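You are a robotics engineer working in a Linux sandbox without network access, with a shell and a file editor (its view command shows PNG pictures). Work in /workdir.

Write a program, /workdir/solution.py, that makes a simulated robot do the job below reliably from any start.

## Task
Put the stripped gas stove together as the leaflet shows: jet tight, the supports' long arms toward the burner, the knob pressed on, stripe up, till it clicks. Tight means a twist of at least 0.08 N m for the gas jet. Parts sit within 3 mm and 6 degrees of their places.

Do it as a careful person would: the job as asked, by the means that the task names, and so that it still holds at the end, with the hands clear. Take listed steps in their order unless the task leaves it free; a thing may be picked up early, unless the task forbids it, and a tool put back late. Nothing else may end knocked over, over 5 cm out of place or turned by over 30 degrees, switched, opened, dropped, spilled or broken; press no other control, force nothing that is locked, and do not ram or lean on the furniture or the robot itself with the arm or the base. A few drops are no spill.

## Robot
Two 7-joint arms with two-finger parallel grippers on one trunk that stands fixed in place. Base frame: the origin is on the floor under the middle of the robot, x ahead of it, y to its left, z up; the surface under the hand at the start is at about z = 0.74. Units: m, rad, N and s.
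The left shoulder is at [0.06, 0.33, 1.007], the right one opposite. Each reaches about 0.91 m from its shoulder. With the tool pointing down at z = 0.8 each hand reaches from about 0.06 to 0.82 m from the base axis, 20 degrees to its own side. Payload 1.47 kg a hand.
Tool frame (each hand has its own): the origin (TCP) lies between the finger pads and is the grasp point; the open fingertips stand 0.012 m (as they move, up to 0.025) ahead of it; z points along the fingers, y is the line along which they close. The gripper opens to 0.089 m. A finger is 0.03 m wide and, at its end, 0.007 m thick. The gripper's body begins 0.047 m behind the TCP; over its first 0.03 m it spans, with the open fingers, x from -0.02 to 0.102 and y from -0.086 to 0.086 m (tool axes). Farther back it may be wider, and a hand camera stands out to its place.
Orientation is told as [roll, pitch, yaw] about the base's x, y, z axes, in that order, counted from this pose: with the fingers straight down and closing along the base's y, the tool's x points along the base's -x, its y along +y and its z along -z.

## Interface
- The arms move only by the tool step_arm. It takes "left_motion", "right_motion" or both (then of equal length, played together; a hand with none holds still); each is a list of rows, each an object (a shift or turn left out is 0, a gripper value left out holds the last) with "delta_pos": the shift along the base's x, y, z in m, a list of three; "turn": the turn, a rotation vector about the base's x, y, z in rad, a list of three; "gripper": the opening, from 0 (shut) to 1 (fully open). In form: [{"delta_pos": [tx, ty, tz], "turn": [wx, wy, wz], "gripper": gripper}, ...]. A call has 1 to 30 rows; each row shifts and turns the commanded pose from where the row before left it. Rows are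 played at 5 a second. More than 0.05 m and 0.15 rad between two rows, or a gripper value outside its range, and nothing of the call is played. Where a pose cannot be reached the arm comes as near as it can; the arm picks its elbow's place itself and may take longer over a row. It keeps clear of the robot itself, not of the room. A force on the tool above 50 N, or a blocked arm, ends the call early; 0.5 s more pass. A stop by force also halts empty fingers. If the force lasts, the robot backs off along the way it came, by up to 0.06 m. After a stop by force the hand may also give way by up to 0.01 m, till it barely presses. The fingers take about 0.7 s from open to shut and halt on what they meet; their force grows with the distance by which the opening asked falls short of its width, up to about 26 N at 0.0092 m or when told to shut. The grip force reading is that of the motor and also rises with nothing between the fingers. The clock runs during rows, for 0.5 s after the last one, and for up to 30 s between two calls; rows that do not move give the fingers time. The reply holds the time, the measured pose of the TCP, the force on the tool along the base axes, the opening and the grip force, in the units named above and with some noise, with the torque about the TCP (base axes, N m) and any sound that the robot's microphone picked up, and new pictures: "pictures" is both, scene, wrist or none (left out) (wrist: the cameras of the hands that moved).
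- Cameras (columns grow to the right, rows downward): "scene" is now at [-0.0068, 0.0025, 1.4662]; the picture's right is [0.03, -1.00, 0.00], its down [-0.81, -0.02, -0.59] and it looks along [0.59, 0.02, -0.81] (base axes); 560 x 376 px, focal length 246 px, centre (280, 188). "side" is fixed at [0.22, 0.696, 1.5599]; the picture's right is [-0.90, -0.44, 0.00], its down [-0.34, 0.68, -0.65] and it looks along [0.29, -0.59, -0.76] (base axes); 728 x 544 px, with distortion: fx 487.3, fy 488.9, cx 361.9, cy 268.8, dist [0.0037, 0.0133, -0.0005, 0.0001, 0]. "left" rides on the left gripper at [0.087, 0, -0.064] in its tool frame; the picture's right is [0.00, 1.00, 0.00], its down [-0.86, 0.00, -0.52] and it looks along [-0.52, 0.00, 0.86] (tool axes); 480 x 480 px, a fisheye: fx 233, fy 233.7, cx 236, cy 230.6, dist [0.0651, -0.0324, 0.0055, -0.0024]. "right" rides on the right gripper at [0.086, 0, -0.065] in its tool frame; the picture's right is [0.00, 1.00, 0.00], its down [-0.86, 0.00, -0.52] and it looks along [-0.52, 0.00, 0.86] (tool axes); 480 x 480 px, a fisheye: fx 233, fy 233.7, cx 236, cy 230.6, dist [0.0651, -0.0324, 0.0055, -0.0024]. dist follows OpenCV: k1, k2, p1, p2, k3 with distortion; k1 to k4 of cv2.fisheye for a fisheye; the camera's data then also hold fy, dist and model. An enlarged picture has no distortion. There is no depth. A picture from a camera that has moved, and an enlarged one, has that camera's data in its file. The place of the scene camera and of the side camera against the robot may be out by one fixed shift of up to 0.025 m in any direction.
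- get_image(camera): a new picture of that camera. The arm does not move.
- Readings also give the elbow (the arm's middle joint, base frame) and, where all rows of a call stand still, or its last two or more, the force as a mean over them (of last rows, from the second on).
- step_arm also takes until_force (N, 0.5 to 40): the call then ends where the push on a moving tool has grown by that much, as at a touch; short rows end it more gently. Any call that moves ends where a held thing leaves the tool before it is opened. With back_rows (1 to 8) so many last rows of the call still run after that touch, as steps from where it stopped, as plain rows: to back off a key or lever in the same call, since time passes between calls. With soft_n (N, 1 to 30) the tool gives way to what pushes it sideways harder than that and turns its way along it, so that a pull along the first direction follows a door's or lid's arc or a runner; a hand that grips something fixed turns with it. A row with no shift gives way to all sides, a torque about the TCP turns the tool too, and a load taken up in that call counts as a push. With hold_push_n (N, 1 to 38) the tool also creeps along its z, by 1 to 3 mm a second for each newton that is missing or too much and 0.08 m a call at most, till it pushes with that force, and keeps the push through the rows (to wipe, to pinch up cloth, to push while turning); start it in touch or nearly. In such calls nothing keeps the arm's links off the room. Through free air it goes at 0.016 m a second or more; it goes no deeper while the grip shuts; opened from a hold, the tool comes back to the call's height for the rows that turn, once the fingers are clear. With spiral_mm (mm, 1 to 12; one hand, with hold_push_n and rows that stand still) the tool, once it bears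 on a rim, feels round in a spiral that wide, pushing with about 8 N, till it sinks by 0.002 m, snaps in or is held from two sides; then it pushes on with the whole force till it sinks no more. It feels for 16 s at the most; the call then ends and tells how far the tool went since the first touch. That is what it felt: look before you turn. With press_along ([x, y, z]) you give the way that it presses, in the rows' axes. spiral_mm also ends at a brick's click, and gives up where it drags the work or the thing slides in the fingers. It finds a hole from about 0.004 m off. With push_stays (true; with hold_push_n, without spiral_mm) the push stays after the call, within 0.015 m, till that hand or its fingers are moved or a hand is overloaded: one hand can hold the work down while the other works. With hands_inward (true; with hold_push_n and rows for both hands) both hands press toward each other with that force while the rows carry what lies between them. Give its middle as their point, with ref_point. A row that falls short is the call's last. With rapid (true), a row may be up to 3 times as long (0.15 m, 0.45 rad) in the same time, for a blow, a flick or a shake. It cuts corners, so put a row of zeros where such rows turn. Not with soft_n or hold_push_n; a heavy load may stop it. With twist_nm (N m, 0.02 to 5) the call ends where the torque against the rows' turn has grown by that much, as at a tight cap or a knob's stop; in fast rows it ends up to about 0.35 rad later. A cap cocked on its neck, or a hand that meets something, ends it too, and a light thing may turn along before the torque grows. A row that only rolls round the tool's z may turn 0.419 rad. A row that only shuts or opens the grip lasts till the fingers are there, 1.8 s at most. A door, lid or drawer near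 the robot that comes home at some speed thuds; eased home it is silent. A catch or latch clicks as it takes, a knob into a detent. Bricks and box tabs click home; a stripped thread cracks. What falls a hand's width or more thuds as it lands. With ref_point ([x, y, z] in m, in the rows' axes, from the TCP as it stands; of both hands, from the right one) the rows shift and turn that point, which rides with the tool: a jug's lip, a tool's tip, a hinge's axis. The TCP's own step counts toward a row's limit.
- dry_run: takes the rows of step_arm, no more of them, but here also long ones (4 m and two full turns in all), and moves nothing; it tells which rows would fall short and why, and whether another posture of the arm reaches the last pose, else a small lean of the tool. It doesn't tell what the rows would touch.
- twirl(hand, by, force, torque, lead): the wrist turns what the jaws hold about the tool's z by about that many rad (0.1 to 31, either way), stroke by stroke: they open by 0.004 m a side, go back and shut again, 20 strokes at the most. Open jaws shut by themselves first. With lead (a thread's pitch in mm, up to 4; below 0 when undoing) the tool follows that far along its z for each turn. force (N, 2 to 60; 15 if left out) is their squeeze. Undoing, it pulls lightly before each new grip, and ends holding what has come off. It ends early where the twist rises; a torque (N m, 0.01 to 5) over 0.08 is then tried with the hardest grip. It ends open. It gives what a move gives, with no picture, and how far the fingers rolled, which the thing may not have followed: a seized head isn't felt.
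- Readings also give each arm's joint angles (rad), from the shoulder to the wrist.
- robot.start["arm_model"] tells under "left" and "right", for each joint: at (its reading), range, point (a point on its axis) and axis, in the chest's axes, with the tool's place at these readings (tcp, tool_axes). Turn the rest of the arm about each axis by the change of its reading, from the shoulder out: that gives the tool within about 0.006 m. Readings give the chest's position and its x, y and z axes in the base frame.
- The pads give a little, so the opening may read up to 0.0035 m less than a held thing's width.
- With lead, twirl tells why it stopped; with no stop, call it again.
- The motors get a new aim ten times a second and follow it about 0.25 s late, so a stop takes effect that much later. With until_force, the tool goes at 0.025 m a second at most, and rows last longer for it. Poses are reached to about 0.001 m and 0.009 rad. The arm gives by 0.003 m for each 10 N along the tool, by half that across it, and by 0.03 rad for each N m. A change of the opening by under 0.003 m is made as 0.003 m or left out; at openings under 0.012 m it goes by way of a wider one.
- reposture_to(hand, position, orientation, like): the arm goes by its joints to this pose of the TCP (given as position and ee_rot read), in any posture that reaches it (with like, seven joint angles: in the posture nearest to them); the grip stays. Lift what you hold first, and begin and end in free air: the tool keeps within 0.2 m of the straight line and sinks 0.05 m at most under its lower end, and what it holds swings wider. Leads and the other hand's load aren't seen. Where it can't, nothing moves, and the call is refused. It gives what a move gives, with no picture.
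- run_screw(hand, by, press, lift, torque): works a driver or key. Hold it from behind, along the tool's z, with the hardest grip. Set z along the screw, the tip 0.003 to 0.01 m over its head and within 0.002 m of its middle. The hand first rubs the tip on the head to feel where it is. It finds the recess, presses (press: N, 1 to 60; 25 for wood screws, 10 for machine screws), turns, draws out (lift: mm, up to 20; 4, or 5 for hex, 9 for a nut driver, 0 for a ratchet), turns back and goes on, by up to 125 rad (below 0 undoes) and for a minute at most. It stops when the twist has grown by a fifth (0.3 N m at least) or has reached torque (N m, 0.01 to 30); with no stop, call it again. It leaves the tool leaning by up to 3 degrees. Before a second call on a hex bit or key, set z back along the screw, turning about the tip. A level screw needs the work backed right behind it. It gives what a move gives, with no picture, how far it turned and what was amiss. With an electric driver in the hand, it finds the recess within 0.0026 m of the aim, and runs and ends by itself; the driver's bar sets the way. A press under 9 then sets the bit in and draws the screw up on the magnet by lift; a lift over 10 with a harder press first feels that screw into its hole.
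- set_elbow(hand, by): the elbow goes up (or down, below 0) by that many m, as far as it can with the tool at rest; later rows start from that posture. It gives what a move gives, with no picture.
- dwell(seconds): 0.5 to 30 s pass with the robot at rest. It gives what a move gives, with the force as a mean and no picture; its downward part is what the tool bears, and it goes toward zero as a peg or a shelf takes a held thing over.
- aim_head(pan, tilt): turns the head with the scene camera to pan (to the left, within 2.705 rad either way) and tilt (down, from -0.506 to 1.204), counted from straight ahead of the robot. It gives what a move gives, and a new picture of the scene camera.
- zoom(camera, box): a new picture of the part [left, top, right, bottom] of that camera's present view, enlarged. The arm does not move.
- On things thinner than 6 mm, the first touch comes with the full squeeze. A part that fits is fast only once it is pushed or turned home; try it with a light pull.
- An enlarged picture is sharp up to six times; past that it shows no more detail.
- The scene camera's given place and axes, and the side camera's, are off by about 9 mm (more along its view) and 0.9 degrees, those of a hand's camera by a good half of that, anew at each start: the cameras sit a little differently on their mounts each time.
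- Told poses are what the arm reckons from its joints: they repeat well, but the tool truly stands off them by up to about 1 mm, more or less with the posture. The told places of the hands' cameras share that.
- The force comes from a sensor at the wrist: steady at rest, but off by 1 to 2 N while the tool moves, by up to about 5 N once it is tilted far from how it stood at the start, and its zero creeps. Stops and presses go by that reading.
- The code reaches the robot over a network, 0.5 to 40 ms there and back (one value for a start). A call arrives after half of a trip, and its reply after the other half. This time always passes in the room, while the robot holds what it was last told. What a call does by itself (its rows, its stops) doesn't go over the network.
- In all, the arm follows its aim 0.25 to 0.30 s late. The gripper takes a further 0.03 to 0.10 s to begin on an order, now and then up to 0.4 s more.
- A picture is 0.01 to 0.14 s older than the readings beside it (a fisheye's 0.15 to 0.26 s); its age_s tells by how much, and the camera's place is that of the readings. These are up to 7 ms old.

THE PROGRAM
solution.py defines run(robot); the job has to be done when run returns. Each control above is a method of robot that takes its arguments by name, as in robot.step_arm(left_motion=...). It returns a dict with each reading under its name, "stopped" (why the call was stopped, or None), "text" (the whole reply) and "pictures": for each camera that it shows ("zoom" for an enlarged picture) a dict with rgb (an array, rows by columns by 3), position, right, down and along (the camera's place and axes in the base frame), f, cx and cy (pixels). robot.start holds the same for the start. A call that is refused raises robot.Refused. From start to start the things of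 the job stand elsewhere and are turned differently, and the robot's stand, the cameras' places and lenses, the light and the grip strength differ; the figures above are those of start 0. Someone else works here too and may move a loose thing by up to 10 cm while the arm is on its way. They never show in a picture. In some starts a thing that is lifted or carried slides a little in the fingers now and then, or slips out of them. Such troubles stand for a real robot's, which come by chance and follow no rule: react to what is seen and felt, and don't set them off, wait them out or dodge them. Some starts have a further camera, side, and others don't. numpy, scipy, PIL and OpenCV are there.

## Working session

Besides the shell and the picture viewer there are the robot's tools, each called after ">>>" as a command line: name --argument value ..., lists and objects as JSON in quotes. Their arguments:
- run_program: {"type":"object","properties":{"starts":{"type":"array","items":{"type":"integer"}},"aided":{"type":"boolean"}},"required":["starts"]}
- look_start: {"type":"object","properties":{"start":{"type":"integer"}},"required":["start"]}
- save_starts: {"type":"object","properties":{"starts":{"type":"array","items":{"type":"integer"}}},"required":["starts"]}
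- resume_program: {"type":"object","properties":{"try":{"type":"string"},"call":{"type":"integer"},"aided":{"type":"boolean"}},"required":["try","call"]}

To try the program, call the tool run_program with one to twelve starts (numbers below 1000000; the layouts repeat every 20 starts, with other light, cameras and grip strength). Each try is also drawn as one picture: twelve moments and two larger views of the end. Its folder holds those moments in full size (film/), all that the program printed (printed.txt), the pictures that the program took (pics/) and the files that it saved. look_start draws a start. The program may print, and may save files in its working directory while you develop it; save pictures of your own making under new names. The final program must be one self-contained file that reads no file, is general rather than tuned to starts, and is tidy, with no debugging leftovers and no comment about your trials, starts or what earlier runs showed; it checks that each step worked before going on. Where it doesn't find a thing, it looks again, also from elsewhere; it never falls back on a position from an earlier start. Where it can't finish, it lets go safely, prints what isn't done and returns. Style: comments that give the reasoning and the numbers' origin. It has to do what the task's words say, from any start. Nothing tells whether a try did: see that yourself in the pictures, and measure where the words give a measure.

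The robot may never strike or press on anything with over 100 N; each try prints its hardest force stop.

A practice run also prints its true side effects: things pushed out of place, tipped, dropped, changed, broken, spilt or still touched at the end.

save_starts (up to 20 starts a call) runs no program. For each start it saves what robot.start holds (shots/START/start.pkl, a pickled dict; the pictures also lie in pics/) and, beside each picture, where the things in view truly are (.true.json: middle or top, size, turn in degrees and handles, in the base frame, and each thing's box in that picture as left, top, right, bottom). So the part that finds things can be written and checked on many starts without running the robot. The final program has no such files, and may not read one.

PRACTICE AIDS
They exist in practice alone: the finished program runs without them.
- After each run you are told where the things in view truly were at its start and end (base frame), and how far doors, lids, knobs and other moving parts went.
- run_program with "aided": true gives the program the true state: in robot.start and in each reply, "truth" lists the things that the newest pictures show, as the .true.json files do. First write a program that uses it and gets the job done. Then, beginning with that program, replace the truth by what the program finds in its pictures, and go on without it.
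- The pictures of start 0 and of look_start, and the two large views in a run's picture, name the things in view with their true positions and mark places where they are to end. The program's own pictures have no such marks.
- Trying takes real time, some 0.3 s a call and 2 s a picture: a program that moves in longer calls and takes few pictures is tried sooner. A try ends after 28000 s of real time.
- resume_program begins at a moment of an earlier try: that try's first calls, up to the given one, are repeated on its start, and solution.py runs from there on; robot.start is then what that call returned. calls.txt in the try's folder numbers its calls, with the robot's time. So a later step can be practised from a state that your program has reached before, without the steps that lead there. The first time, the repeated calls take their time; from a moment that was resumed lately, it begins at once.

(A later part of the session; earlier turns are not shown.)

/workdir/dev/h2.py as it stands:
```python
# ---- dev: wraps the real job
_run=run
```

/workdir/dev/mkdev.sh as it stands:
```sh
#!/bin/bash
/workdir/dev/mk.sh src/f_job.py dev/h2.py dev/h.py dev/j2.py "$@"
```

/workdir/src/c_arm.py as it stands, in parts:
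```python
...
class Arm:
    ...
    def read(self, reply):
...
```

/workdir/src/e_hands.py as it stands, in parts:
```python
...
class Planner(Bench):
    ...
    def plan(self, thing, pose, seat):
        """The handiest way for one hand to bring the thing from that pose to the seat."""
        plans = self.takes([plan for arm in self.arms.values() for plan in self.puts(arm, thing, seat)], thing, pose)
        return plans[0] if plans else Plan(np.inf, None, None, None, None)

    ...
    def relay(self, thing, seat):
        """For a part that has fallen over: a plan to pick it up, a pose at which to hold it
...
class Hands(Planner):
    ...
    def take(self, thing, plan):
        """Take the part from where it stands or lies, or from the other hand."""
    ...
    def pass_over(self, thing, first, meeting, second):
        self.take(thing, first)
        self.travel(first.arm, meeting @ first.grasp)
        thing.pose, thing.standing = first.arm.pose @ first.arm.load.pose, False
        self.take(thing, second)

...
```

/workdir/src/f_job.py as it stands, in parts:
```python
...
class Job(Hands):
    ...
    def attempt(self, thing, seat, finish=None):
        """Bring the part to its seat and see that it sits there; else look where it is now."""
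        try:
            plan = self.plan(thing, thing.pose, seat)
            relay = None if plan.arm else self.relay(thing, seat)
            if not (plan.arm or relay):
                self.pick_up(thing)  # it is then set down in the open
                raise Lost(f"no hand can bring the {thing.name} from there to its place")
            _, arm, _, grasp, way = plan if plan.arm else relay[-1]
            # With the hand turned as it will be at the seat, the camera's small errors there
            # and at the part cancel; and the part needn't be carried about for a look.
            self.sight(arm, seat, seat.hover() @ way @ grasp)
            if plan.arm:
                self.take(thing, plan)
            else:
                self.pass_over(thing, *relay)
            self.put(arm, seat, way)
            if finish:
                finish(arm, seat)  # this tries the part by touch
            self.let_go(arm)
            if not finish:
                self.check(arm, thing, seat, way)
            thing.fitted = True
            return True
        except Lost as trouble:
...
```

```bash
cd /workdir && python3 - <<'E'
p='src/f_job.py'; s=open(p).read()
s=s.replace('''            relay = None if plan.arm else self.relay(thing, seat)
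''','''            relay = self.relay(thing, seat) if plan.cost > (1000 if thing.standing else 30) else None
''')
s=s.replace("_, arm, _, grasp, way = plan if plan.arm else relay[-1]","_, arm, _, grasp, way = relay[-1] if relay else plan")
s=s.replace('''            if plan.arm:
                self.take(thing, plan)
            else:
                self.pass_over(thing, *relay)
''','''            if relay:
                self.pass_over(thing, *relay)
            else:
                self.take(thing, plan)
''')
open(p,'w').write(s)
E
dev/mkdev.sh dev/inj.py
```

```text
(no output)
```

>>> run_program --starts '[5002,5005,5008,5009,5016,1018]' --aided true

```text
start 5002: the program ran to its end; ended at 1156 s after 620 calls; force stops 0; side effects: none; picture: runs/029_start5002/film.png
truly, at the start (base frame, m): stripped gas stove middle [0.481, 0.19, 0.779], turned -90.0 degrees; spark igniter middle [0.328, 0.429, 0.78], turned -98.0 degrees; drip pan middle [0.614, 0.499, 0.754], turned 85.0 degrees; burner cup middle [0.622, -0.291, 0.766], turned -5.0 degrees; burner crown middle [0.348, 0.562, 0.756], turned -98.0 degrees; burner cap middle [0.284, 0.045, 0.748], turned -56.0 degrees; canister bay cover middle [0.515, -0.051, 0.753], turned -90.0 degrees; pan support middle [0.423, -0.149, 0.775], turned -93.0 degrees; pan support middle [0.463, -0.152, 0.775], turned -93.0 degrees; pan support middle [0.503, -0.154, 0.775], turned -93.0 degrees; pan support middle [0.543, -0.156, 0.775], turned -93.0 degrees; gas jet middle [0.335, 0.478, 0.757], turned -98.0 degrees; gas knob middle [0.307, -0.164, 0.768], turned -64.0 degrees; support rack middle [0.482, -0.16, 0.751], turned -93.0 degrees; knob rest middle [0.312, -0.162, 0.746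], turned -64.0 degrees; leaflet middle [0.807, 0.116, 0.873], turned -96.0 degrees
truly, at the end (base frame, m): stripped gas stove middle [0.481, 0.19, 0.779], turned -90.0 degrees; spark igniter middle [0.487, 0.17, 0.794], turned -125.0 degrees; drip pan middle [0.614, 0.499, 0.754], turned 85.0 degrees; burner cup middle [0.622, -0.291, 0.766], turned -5.0 degrees; burner crown middle [0.348, 0.562, 0.756], turned -98.0 degrees; burner cap middle [0.284, 0.045, 0.748], turned -56.0 degrees; canister bay cover middle [0.515, -0.051, 0.753], turned -90.0 degrees; pan support middle [0.423, -0.149, 0.775], turned -93.0 degrees; pan support middle [0.463, -0.152, 0.775], turned -93.0 degrees; pan support middle [0.503, -0.154, 0.775], turned -93.0 degrees; pan support middle [0.543, -0.156, 0.775], turned -93.0 degrees; gas jet middle [0.335, 0.478, 0.757], turned -98.0 degrees; gas knob middle [0.307, -0.164, 0.768], turned -64.0 degrees; burner parts board middle [0.339, 0.503, 0.753], turned -98.0 degrees; upper baking plate middle [0.37, -0.607, 0.766], turned -90.0 degrees; heat cover middle [0.542, -0.45, 0.751], turned -90.0 degrees
Looking again: the right hand didn't get there.
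Looking again: no hand can bring the drip pan from there to its place.
Looking again: no hand can bring the drip pan from there to its place.
Looking again: the left hand didn't get there.
Looking again: no hand can bring the drip pan from there to its place.
Stopped: gave up. Not done: drip pan, cup, crown, cap, supports.

start 5005: the program ran to its end; ended at 1654 s after 1009 calls; force stops 0; side effects: none; picture: runs/029_start5005/film.png
truly, at the start (base frame, m): stripped gas stove middle [0.481, 0.19, 0.779], turned -90.0 degrees; spark igniter middle [0.321, 0.421, 0.78], turned -88.0 degrees; drip pan middle [0.537, 0.508, 0.754], turned -10.0 degrees; burner cup middle [0.678, 0.066, 0.766], turned 93.0 degrees; burner crown middle [0.316, 0.556, 0.756], turned -88.0 degrees; burner cap middle [0.325, -0.023, 0.748], turned 88.0 degrees; canister bay cover middle [0.517, -0.048, 0.753], turned -94.0 degrees; pan support middle [0.566, -0.155, 0.775], turned -106.0 degrees; pan support middle [0.604, -0.166, 0.775], turned -106.0 degrees; pan support middle [0.643, -0.178, 0.775], turned -106.0 degrees; pan support middle [0.681, -0.189, 0.775], turned -106.0 degrees; gas jet middle [0.319, 0.471, 0.757], turned -88.0 degrees; gas knob middle [0.438, -0.153, 0.768], turned -76.0 degrees; knob rest middle [0.443, -0.151, 0.746], turned -76.0 degrees; support rack middle [0.621, -0.179, 0.751], turned -106.0 degrees
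truly, at the end (base frame, m): stripped gas stove middle [0.481, 0.19, 0.779], turned -90.0 degrees; spark igniter middle [0.487, 0.17, 0.794], turned -130.0 degrees; drip pan middle [0.486, 0.211, 0.807], turned -90.0 degrees; burner cup middle [0.487, 0.211, 0.795], turned 152.0 degrees; burner crown middle [0.487, 0.211, 0.823], turned -150.0 degrees; burner cap middle [0.487, 0.211, 0.833], turned 131.0 degrees; canister bay cover middle [0.517, -0.048, 0.753], turned -94.0 degrees; pan support middle [0.427, 0.271, 0.823], turned 135.0 degrees; pan support middle [0.537, -0.196, 0.747], turned -39.0 degrees; pan support middle [0.701, 0.109, 0.742], turned -162.0 degrees; pan support middle [0.427, 0.152, 0.823], turned -135.0 degrees; gas jet middle [0.319, 0.471, 0.757], turned -88.0 degrees; gas knob middle [0.438, -0.153, 0.768], turned -76.0 degrees; burner parts board middle [0.318, 0.496, 0.753], turned -88.0 degrees; upper baking plate middle [0.37, -0.607, 0.766], turned -90.0 degrees; heat cover middle [0.542, -0.45, 0.751], turned -90.0 degrees
Looking again: the support slipped from the fingers.
Looking again: the support slipped from the fingers.
Looking again: the support slipped from the fingers.
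Looking again: no hand can bring the support from there to its place.
Looking again: the fingers didn't close on the support.
Looking again: the support slipped from the fingers.
Looking again: the support doesn't sit in its place.
Looking again: no hand can bring the support from there to its place.
Looking again: the support has moved.
Looking again: no hand can bring the support from there to its place.
Looking again: no hand can bring the support from there to its place.
Looking again: no hand can bring the support from there to its place.
The stove is together.

start 5008: the program ran to its end; ended at 2087 s after 1166 calls; force stops 0; side effects: none; picture: runs/029_start5008/film.png
truly, at the start (base frame, m): stripped gas stove middle [0.481, 0.14, 0.779], turned -90.0 degrees; spark igniter middle [0.333, 0.395, 0.78], turned -88.0 degrees; drip pan middle [0.551, 0.458, 0.754], turned -86.0 degrees; burner cup middle [0.497, -0.333, 0.766], turned -23.0 degrees; burner crown middle [0.329, 0.53, 0.756], turned -88.0 degrees; burner cap middle [0.378, -0.311, 0.748], turned 163.0 degrees; canister bay cover middle [0.521, -0.107, 0.753], turned -90.0 degrees; pan support middle [0.524, -0.204, 0.775], turned -99.0 degrees; pan support middle [0.564, -0.21, 0.775], turned -99.0 degrees; pan support middle [0.603, -0.217, 0.775], turned -99.0 degrees; pan support middle [0.643, -0.223, 0.775], turned -99.0 degrees; gas jet middle [0.331, 0.445, 0.757], turned -88.0 degrees; gas knob middle [0.309, -0.116, 0.768], turned -86.0 degrees; knob rest middle [0.314, -0.116, 0.746], turned -86.0 degrees; support rack middle [0.583, -0.22, 0.751], turned -99.0 degrees; leaflet middle [0.787, 0.172, 0.873], turned -90.0 degrees
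truly, at the end (base frame, m): stripped gas stove middle [0.467, 0.142, 0.779], turned -92.0 degrees; spark igniter middle [0.473, 0.122, 0.795], turned -135.0 degrees; drip pan middle [0.472, 0.161, 0.807], turned -92.0 degrees; burner cup middle [0.475, 0.162, 0.795], turned 17.0 degrees; burner crown middle [0.476, 0.162, 0.823], turned -137.0 degrees; burner cap middle [0.477, 0.162, 0.833], turned -143.0 degrees; canister bay cover middle [0.521, -0.107, 0.753], turned -90.0 degrees; pan support middle [0.503, 0.007, 0.756], turned 179.0 degrees; pan support middle [0.567, -0.214, 0.775], turned -98.0 degrees; pan support middle [0.444, 0.102, 0.798], turned 165.0 degrees; pan support middle [0.645, -0.153, 0.764], turned -90.0 degrees; gas jet middle [0.331, 0.445, 0.757], turned -88.0 degrees; gas knob middle [0.309, -0.116, 0.768], turned -86.0 degrees; burner parts board middle [0.331, 0.47, 0.753], turned -88.0 degrees; upper baking plate middle [0.37, -0.657, 0.766], turned -90.0 degrees; heat cover middle [0.544, -0.51, 0.751], turned -90.0 degrees
Looking again: the drip pan has moved.
Looking again: the support slipped from the fingers.
Looking again: no hand can bring the support from there to its place.
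Looking again: the support has moved.
Looking again: the support slipped from the fingers.
Looking again: the support has moved.
Looking again: the support has moved.
Looking again: the support has moved.
Looking again: the support slipped from the fingers.
Looking again: the fingers didn't close on the support.
Looking again: the fingers didn't close on the support.
Looking again: the fingers didn't close on the support.
Looking again: the support has moved.
Stopped: 1 of them are missing. Not done: supports.

start 5009: the program ran to its end; ended at 3037 s after 1600 calls; force stops 0; side effects: none; picture: runs/029_start5009/film.png
truly, at the start (base frame, m): stripped gas stove middle [0.581, 0.19, 0.779], turned -90.0 degrees; spark igniter middle [0.418, 0.434, 0.78], turned -88.0 degrees; drip pan middle [0.624, 0.499, 0.754], turned 91.0 degrees; burner cup middle [0.422, -0.309, 0.766], turned -159.0 degrees; burner crown middle [0.412, 0.569, 0.756], turned -88.0 degrees; burner cap middle [0.479, -0.201, 0.748], turned 129.0 degrees; canister bay cover middle [0.658, -0.039, 0.753], turned -88.0 degrees; pan support middle [0.632, -0.163, 0.775], turned -98.0 degrees; pan support middle [0.671, -0.168, 0.775], turned -98.0 degrees; pan support middle [0.711, -0.174, 0.775], turned -98.0 degrees; pan support middle [0.751, -0.179, 0.775], turned -98.0 degrees; gas jet middle [0.416, 0.484, 0.757], turned -88.0 degrees; gas knob middle [0.42, -0.062, 0.768], turned -82.0 degrees; knob rest middle [0.426, -0.062, 0.746], turned -82.0 degrees; support rack middle [0.69, -0.178, 0.751], turned -98.0 degrees
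truly, at the end (base frame, m): stripped gas stove middle [0.581, 0.19, 0.779], turned -90.0 degrees; spark igniter middle [0.587, 0.17, 0.794], turned -118.0 degrees; drip pan middle [0.585, 0.21, 0.807], turned -90.0 degrees; burner cup middle [0.588, 0.211, 0.795], turned 171.0 degrees; burner crown middle [0.588, 0.211, 0.823], turned -134.0 degrees; burner cap middle [0.588, 0.211, 0.833], turned 151.0 degrees; canister bay cover middle [0.659, -0.039, 0.753], turned -88.0 degrees; pan support middle [0.37, 0.139, 0.769], turned 45.0 degrees; pan support middle [0.6, 0.056, 0.77], turned 112.0 degrees; pan support middle [0.669, 0.058, 0.756], turned -175.0 degrees; pan support middle [0.826, 0.028, 0.742], turned -136.0 degrees; gas jet middle [0.416, 0.484, 0.757], turned -88.0 degrees; gas knob middle [0.42, -0.062, 0.768], turned -82.0 degrees; burner parts board middle [0.415, 0.509, 0.753], turned -88.0 degrees; upper baking plate middle [0.47, -0.607, 0.766], turned -90.0 degrees
Looking again: the cap slipped from the fingers.
Looking again: the support slipped from the fingers.
Looking again: the support slipped from the fingers.
Looking again: no hand can bring the support from there to its place.
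Looking again: the support slipped from the fingers.
Looking again: the support slipped from the fingers.
Looking again: no hand can bring the support from there to its place.
Looking again: no hand can bring the support from there to its place.
Looking again: the support slipped from the fingers.
Looking again: the support doesn't go in.
Looking again: the support has moved.
Looking again: the support has moved.
Looking again: the support slipped from the fingers.
Looking again: the support slipped from the fingers.
Stopped: 1 of them are missing. Not done: supports.

start 5016: the program ran to its end; ended at 1109 s after 739 calls; force stops 0; side effects: none; picture: runs/029_start5016/film.png
truly, at the start (base frame, m): stripped gas stove middle [0.531, 0.19, 0.779], turned -90.0 degrees; spark igniter middle [0.377, 0.442, 0.78], turned -88.0 degrees; drip pan middle [0.588, 0.514, 0.754], turned 158.0 degrees; burner cup middle [0.497, -0.082, 0.766], turned 167.0 degrees; burner crown middle [0.371, 0.577, 0.756], turned -88.0 degrees; burner cap middle [0.468, -0.174, 0.748], turned 15.0 degrees; canister bay cover middle [0.727, -0.02, 0.753], turned -180.0 degrees; pan support middle [0.55, -0.208, 0.775], turned -97.0 degrees; pan support middle [0.59, -0.212, 0.775], turned -97.0 degrees; pan support middle [0.63, -0.217, 0.775], turned -97.0 degrees; pan support middle [0.669, -0.222, 0.775], turned -97.0 degrees; gas jet middle [0.375, 0.492, 0.757], turned -88.0 degrees; gas knob middle [0.382, -0.038, 0.768], turned -124.0 degrees; knob rest middle [0.387, -0.041, 0.746], turned -124.0 degrees; support rack middle [0.609, -0.222, 0.751], turned -97.0 degrees; heat cover middle [0.592, -0.45, 0.751], turned -90.0 degrees
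truly, at the end (base frame, m): stripped gas stove middle [0.531, 0.19, 0.779], turned -90.0 degrees; spark igniter middle [0.537, 0.171, 0.794], turned -133.0 degrees; drip pan middle [0.538, 0.211, 0.807], turned -90.0 degrees; burner cup middle [0.537, 0.212, 0.795], turned -163.0 degrees; burner crown middle [0.538, 0.212, 0.823], turned -134.0 degrees; burner cap middle [0.538, 0.212, 0.833], turned 56.0 degrees; canister bay cover middle [0.727, -0.02, 0.753], turned -180.0 degrees; pan support middle [0.468, 0.208, 0.806], turned 104.0 degrees; pan support middle [0.597, 0.271, 0.823], turned 45.0 degrees; pan support middle [0.479, 0.152, 0.823], turned -135.0 degrees; pan support middle [0.598, 0.152, 0.823], turned -44.0 degrees; gas jet middle [0.375, 0.492, 0.757], turned -88.0 degrees; gas knob middle [0.382, -0.038, 0.768], turned -124.0 degrees; burner parts board middle [0.374, 0.517, 0.753], turned -88.0 degrees; upper baking plate middle [0.42, -0.607, 0.766], turned -90.0 degrees; heat cover middle [0.592, -0.45, 0.751], turned -90.0 degrees
Looking again: the support slipped from the fingers.
Looking again: no hand can bring the support from there to its place.
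Looking again: no hand can bring the support from there to its place.
Looking again: no hand can bring the support from there to its place.
Looking again: the support slipped from the fingers.
Looking again: the support slipped from the fingers.
Looking again: the support slipped from the fingers.
The stove is together.

start 1018: the program ran to its end; ended at 737 s after 511 calls; force stops 0; side effects: none; picture: runs/029_start1018/film.png
truly, at the start (base frame, m): stripped gas stove middle [0.466, 0.141, 0.779], turned -7.0 degrees; spark igniter middle [0.32, 0.38, 0.78], turned -95.0 degrees; drip pan middle [0.533, 0.459, 0.754], turned -90.0 degrees; burner cup middle [0.757, -0.154, 0.766], turned -46.0 degrees; burner crown middle [0.331, 0.514, 0.756], turned -95.0 degrees; burner cap middle [0.351, -0.384, 0.748], turned -20.0 degrees; canister bay cover middle [0.525, -0.077, 0.753], turned -87.0 degrees; pan support middle [0.487, -0.245, 0.775], turned -62.0 degrees; pan support middle [0.522, -0.226, 0.775], turned -62.0 degrees; pan support middle [0.557, -0.207, 0.775], turned -62.0 degrees; pan support middle [0.592, -0.188, 0.775], turned -62.0 degrees; gas jet middle [0.325, 0.429, 0.757], turned -95.0 degrees; gas knob middle [0.406, -0.194, 0.768], turned -97.0 degrees; knob rest middle [0.412, -0.195, 0.746], turned -97.0 degrees; support rack middle [0.543, -0.223, 0.751], turned -62.0 degrees; leaflet middle [0.776, 0.229, 0.873], turned -93.0 degrees
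truly, at the end (base frame, m): stripped gas stove middle [0.464, 0.142, 0.779], turned -7.0 degrees; spark igniter middle [0.485, 0.146, 0.794], turned -133.0 degrees; drip pan middle [0.444, 0.151, 0.807], turned -7.0 degrees; burner cup middle [0.717, 0.027, 0.763], turned -28.0 degrees; burner crown middle [0.331, 0.514, 0.756], turned -95.0 degrees; burner cap middle [0.351, -0.384, 0.748], turned -20.0 degrees; canister bay cover middle [0.525, -0.077, 0.753], turned -87.0 degrees; pan support middle [0.487, -0.245, 0.775], turned -62.0 degrees; pan support middle [0.522, -0.226, 0.775], turned -62.0 degrees; pan support middle [0.557, -0.207, 0.775], turned -62.0 degrees; pan support middle [0.592, -0.188, 0.775], turned -62.0 degrees; gas jet middle [0.417, 0.148, 0.77], turned -85.0 degrees; gas knob middle [0.406, -0.194, 0.768], turned -97.0 degrees; burner parts board middle [0.326, 0.454, 0.753], turned -95.0 degrees; upper baking plate middle [0.37, -0.657, 0.766], turned -90.0 degrees; heat cover middle [0.542, -0.5, 0.751], turned -90.0 degrees
Looking again: the jet slipped from the fingers.
Looking again: no hand can bring the jet from there to its place.
Looking again: no hand can bring the jet from there to its place.
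Looking again: no hand can bring the jet from there to its place.
Looking again: the cup slipped from the fingers.
Looking again: no hand can bring the cup from there to its place.
Looking again: no hand can bring the cup from there to its place.
Looking again: no hand can bring the cup from there to its place.
Stopped: gave up. Not done: cup, crown, cap, supports, cover, knob.
```

```bash
cd /workdir; cut -c1-220 runs/029_start5002/log.txt | grep -v "     now\|press False\|step_arm" | awk '/===== drip/{f=1} f' | head -50
```

```text
[498 908] ===== drip pan
[498 908]   relay None
[498 908] !!! TROUBLE Lost('no hand can bring the drip pan from there to its place') [('left', array([448.2, 132.8, 886.3]), 0.0256), ('right', array([ 300.3, -449.9, 1080.3]), 0.0256)]
[505 915] reposture_to {'hand': 'left'} | 
[507 917] travel left [ 386.6  211.7 1080.1] q [ 0.45 -0.84  0.02  2.58 -0.26  0.95  0.56] err 0.2
[509 917]  fit 114_STOVE 0.90 (487.7 211.5 739.0 | 0.0 0.0 -90.1) d [ 0.21 -0.1  -0.38] T [0.481, 0.19, 0.779] y-90.0 t0 z0.74
[511 921] reposture_to {'hand': 'left'} | 
[513 923] travel left [ 199.8  178.8 1079.9] q [ 1.54 -1.19 -0.02  2.62 -0.55  1.67  1.46] err 0.2
[517 927] travel left [ 200.   -81.2 1079.5] q [ 1.53 -0.23 -0.02  2.05 -0.55  1.33  1.65] err 0.5
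[521 931] travel left [ 293.3   48.8 1080.1] q [ 1.43 -0.62 -0.2   2.37 -0.65  1.26  1.42] err 0.2
[522 931]  examine 115_PAN 0.60 (190.6 218.6 753.8 | 98.0 -30.4 -114.4) 48s [([0.614, 0.499, 0.754], 0)]
[522 931] found drip pan (190.6 218.6 753.8 | 98.0 -30.4 -114.4) 0.0
[522 931] ===== drip pan
[522 931]   relay None
[522 931] !!! TROUBLE Lost('no hand can bring the drip pan from there to its place') [('left', array([ 293.3,   48.8, 1080.1]), 0.0256), ('right', array([ 300.2, -450. , 1080.4]), 0.0256)]
[529 967] reposture_to {'hand': 'left'} | 
[531 968] travel left [ 387.8  211.9 1079.9] q [ 0.45 -0.84  0.02  2.57 -0.27  0.95  0.57] err 0.4
[533 968]  fit 116_STOVE 0.89 (487.7 211.2 738.7 | 0.0 0.1 -90.0) d [-0.06  0.06 -0.28] T [0.481, 0.19, 0.779] y-90.0 t0 z0.74
[535 973] reposture_to {'hand': 'left'} | 
[537 975] travel left [ 200.4  348.7 1080.1] q [-0.52 -1.71 -0.03  2.74  0.22  1.65 -0.46] err 0.4
[540 980] reposture_to {'hand': 'left'} | 
[542 982] travel left [ 200.1   88.7 1079.9] q [ 1.43 -0.83  0.03  2.49 -0.5   1.44  1.51] err 0.2
[545 985] reposture_to {'hand': 'left'} | 
[547 987] travel left [ 284.7  218.8 1079.5] q [ 0.76 -1.2   0.01  2.69 -0.36  1.28  0.8 ] err 0.6
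[548 987]  examine 117_PAN 0.56 (194.4 132.9 779.2 | 92.7 -37.6 -108.4) 45s [([0.614, 0.499, 0.754], 0)]
[548 987] found drip pan (194.4 132.9 779.2 | 92.7 -37.6 -108.4) 0.0
[548 987] ===== drip pan
[548 987]   vantage stove [0. 0. 0.]
[550 1022] reposture_to {'hand': 'left'} | 
[552 1023] travel left [494.3 214.8 878.4] q [ 0.16  0.24 -0.01  1.98  0.23  1.2   0.56] err 0.4
[554 1023]  fit 118_STOVE 0.85 (487.1 211.7 739.5 | 0.0 0.0 -89.9) d [0.09 0.45 0.79] T [0.481, 0.19, 0.779] y-90.0 t0 z0.74
[555 1025]   grip 63.2 -> 63.7 F [ 0.2  0.8 -0.1]
[558 1034] reposture_to {'hand': 'left'} | 
[560 1036] !!! TROUBLE Lost("the left hand didn't get there") [('left', array([  66.8,   90.5, 1032.1]), 0.0637), ('right', array([ 300.2, -450. , 1080.4]), 0.0256)]
[567 1043] reposture_to {'hand': 'left'} | 
[569 1045] travel left [ 387.   211.6 1080.1] q [ 0.45 -0.84  0.02  2.58 -0.26  0.95  0.57] err 0.2
[571 1045]  fit 119_STOVE 0.89 (488.0 211.6 739.2 | 0.0 0.0 -90.0) d [ 0.18 -0.06 -0.34] T [0.481, 0.19, 0.779] y-90.0 t0 z0.74
[573 1049] reposture_to {'hand': 'left'} | 
[575 1051] travel left [ 199.9  263.3 1080. ] q [ 1.18 -1.54  0.06  2.71 -0.43  1.74  1.06] err 0.3
[578 1054] reposture_to {'hand': 'left'} | 
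[580 1056] travel left [ 200.3    3.1 1080.1] q [ 1.43 -0.52  0.05  2.29 -0.51  1.34  1.58] err 0.3
[584 1060] travel left [ 287.8  132.8 1079.8] q [ 1.32 -0.92 -0.17  2.54 -0.64  1.35  1.3 ] err 0.6
[585 1060]  examine 120_PAN 0.73 (163.3 242.5 775.2 | 41.8 92.1 36.1) 60s [([0.614, 0.499, 0.754], 0)]
[585 1060] found drip pan (163.3 242.5 775.2 | 41.8 92.1 36.1) 0.0
[585 1060] ===== drip pan
[585 1060]   relay None
[585 1060] !!! TROUBLE Lost('no hand can bring the drip pan from there to its place') [('left', array([ 287.8,  132.8, 1079.8]), 0.0637), ('right', array([ 300.3, -450. , 1080.4]), 0.0256)]
[592 1095] reposture_to {'hand': 'left'} | 
[594 1097] travel left [ 387.9  211.8 1080.4] q [ 0.45 -0.84  0.01  2.57 -0.27  0.95  0.56] err 0.5
[596 1097]  fit 121_STOVE 0.89 (487.7 211.4 738.9 | 0.0 0.0 -90.1) d [ 0.43 -0.23 -0.23] T [0.481, 0.19, 0.779] y-90.0 t0 z0.74
```

```bash
cd /workdir; ls; wc -l src/*.py; ls runs | tail -20; cat dev/mk.sh dev/mkdev.sh
```

```text
dev
pics
runs
shots
solution.py
src
src_v1
src_v2
start0
truth_all.txt
view
  267 src/a_geom.py
   68 src/b1_colour.py
  152 src/b2_parts.py
   95 src/b3_fallen.py
  247 src/b_vision.py
  194 src/c_arm.py
  268 src/d_bench.py
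  336 src/e_hands.py
  194 src/f_job.py
 1821 total
022_start140
022_start141
023_start140
024_start200
024_start203
024_start211
025_start200
026_start203
026_start211
027_start211
028_start1010
028_start12
028_start13
028_start2011
029_start1018
029_start5002
029_start5005
029_start5008
029_start5009
029_start5016
#!/bin/bash
cd /workdir; cat src/a_geom.py src/b_vision.py src/b1_colour.py src/b2_parts.py src/b3_fallen.py src/c_arm.py src/d_bench.py src/e_hands.py "$@" > solution.py
python3 -c "import ast;ast.parse(open('/workdir/solution.py').read())"; python3 -m pyflakes solution.py 2>/dev/null | head
#!/bin/bash
/workdir/dev/mk.sh src/f_job.py dev/h2.py dev/h.py dev/j2.py "$@"
```

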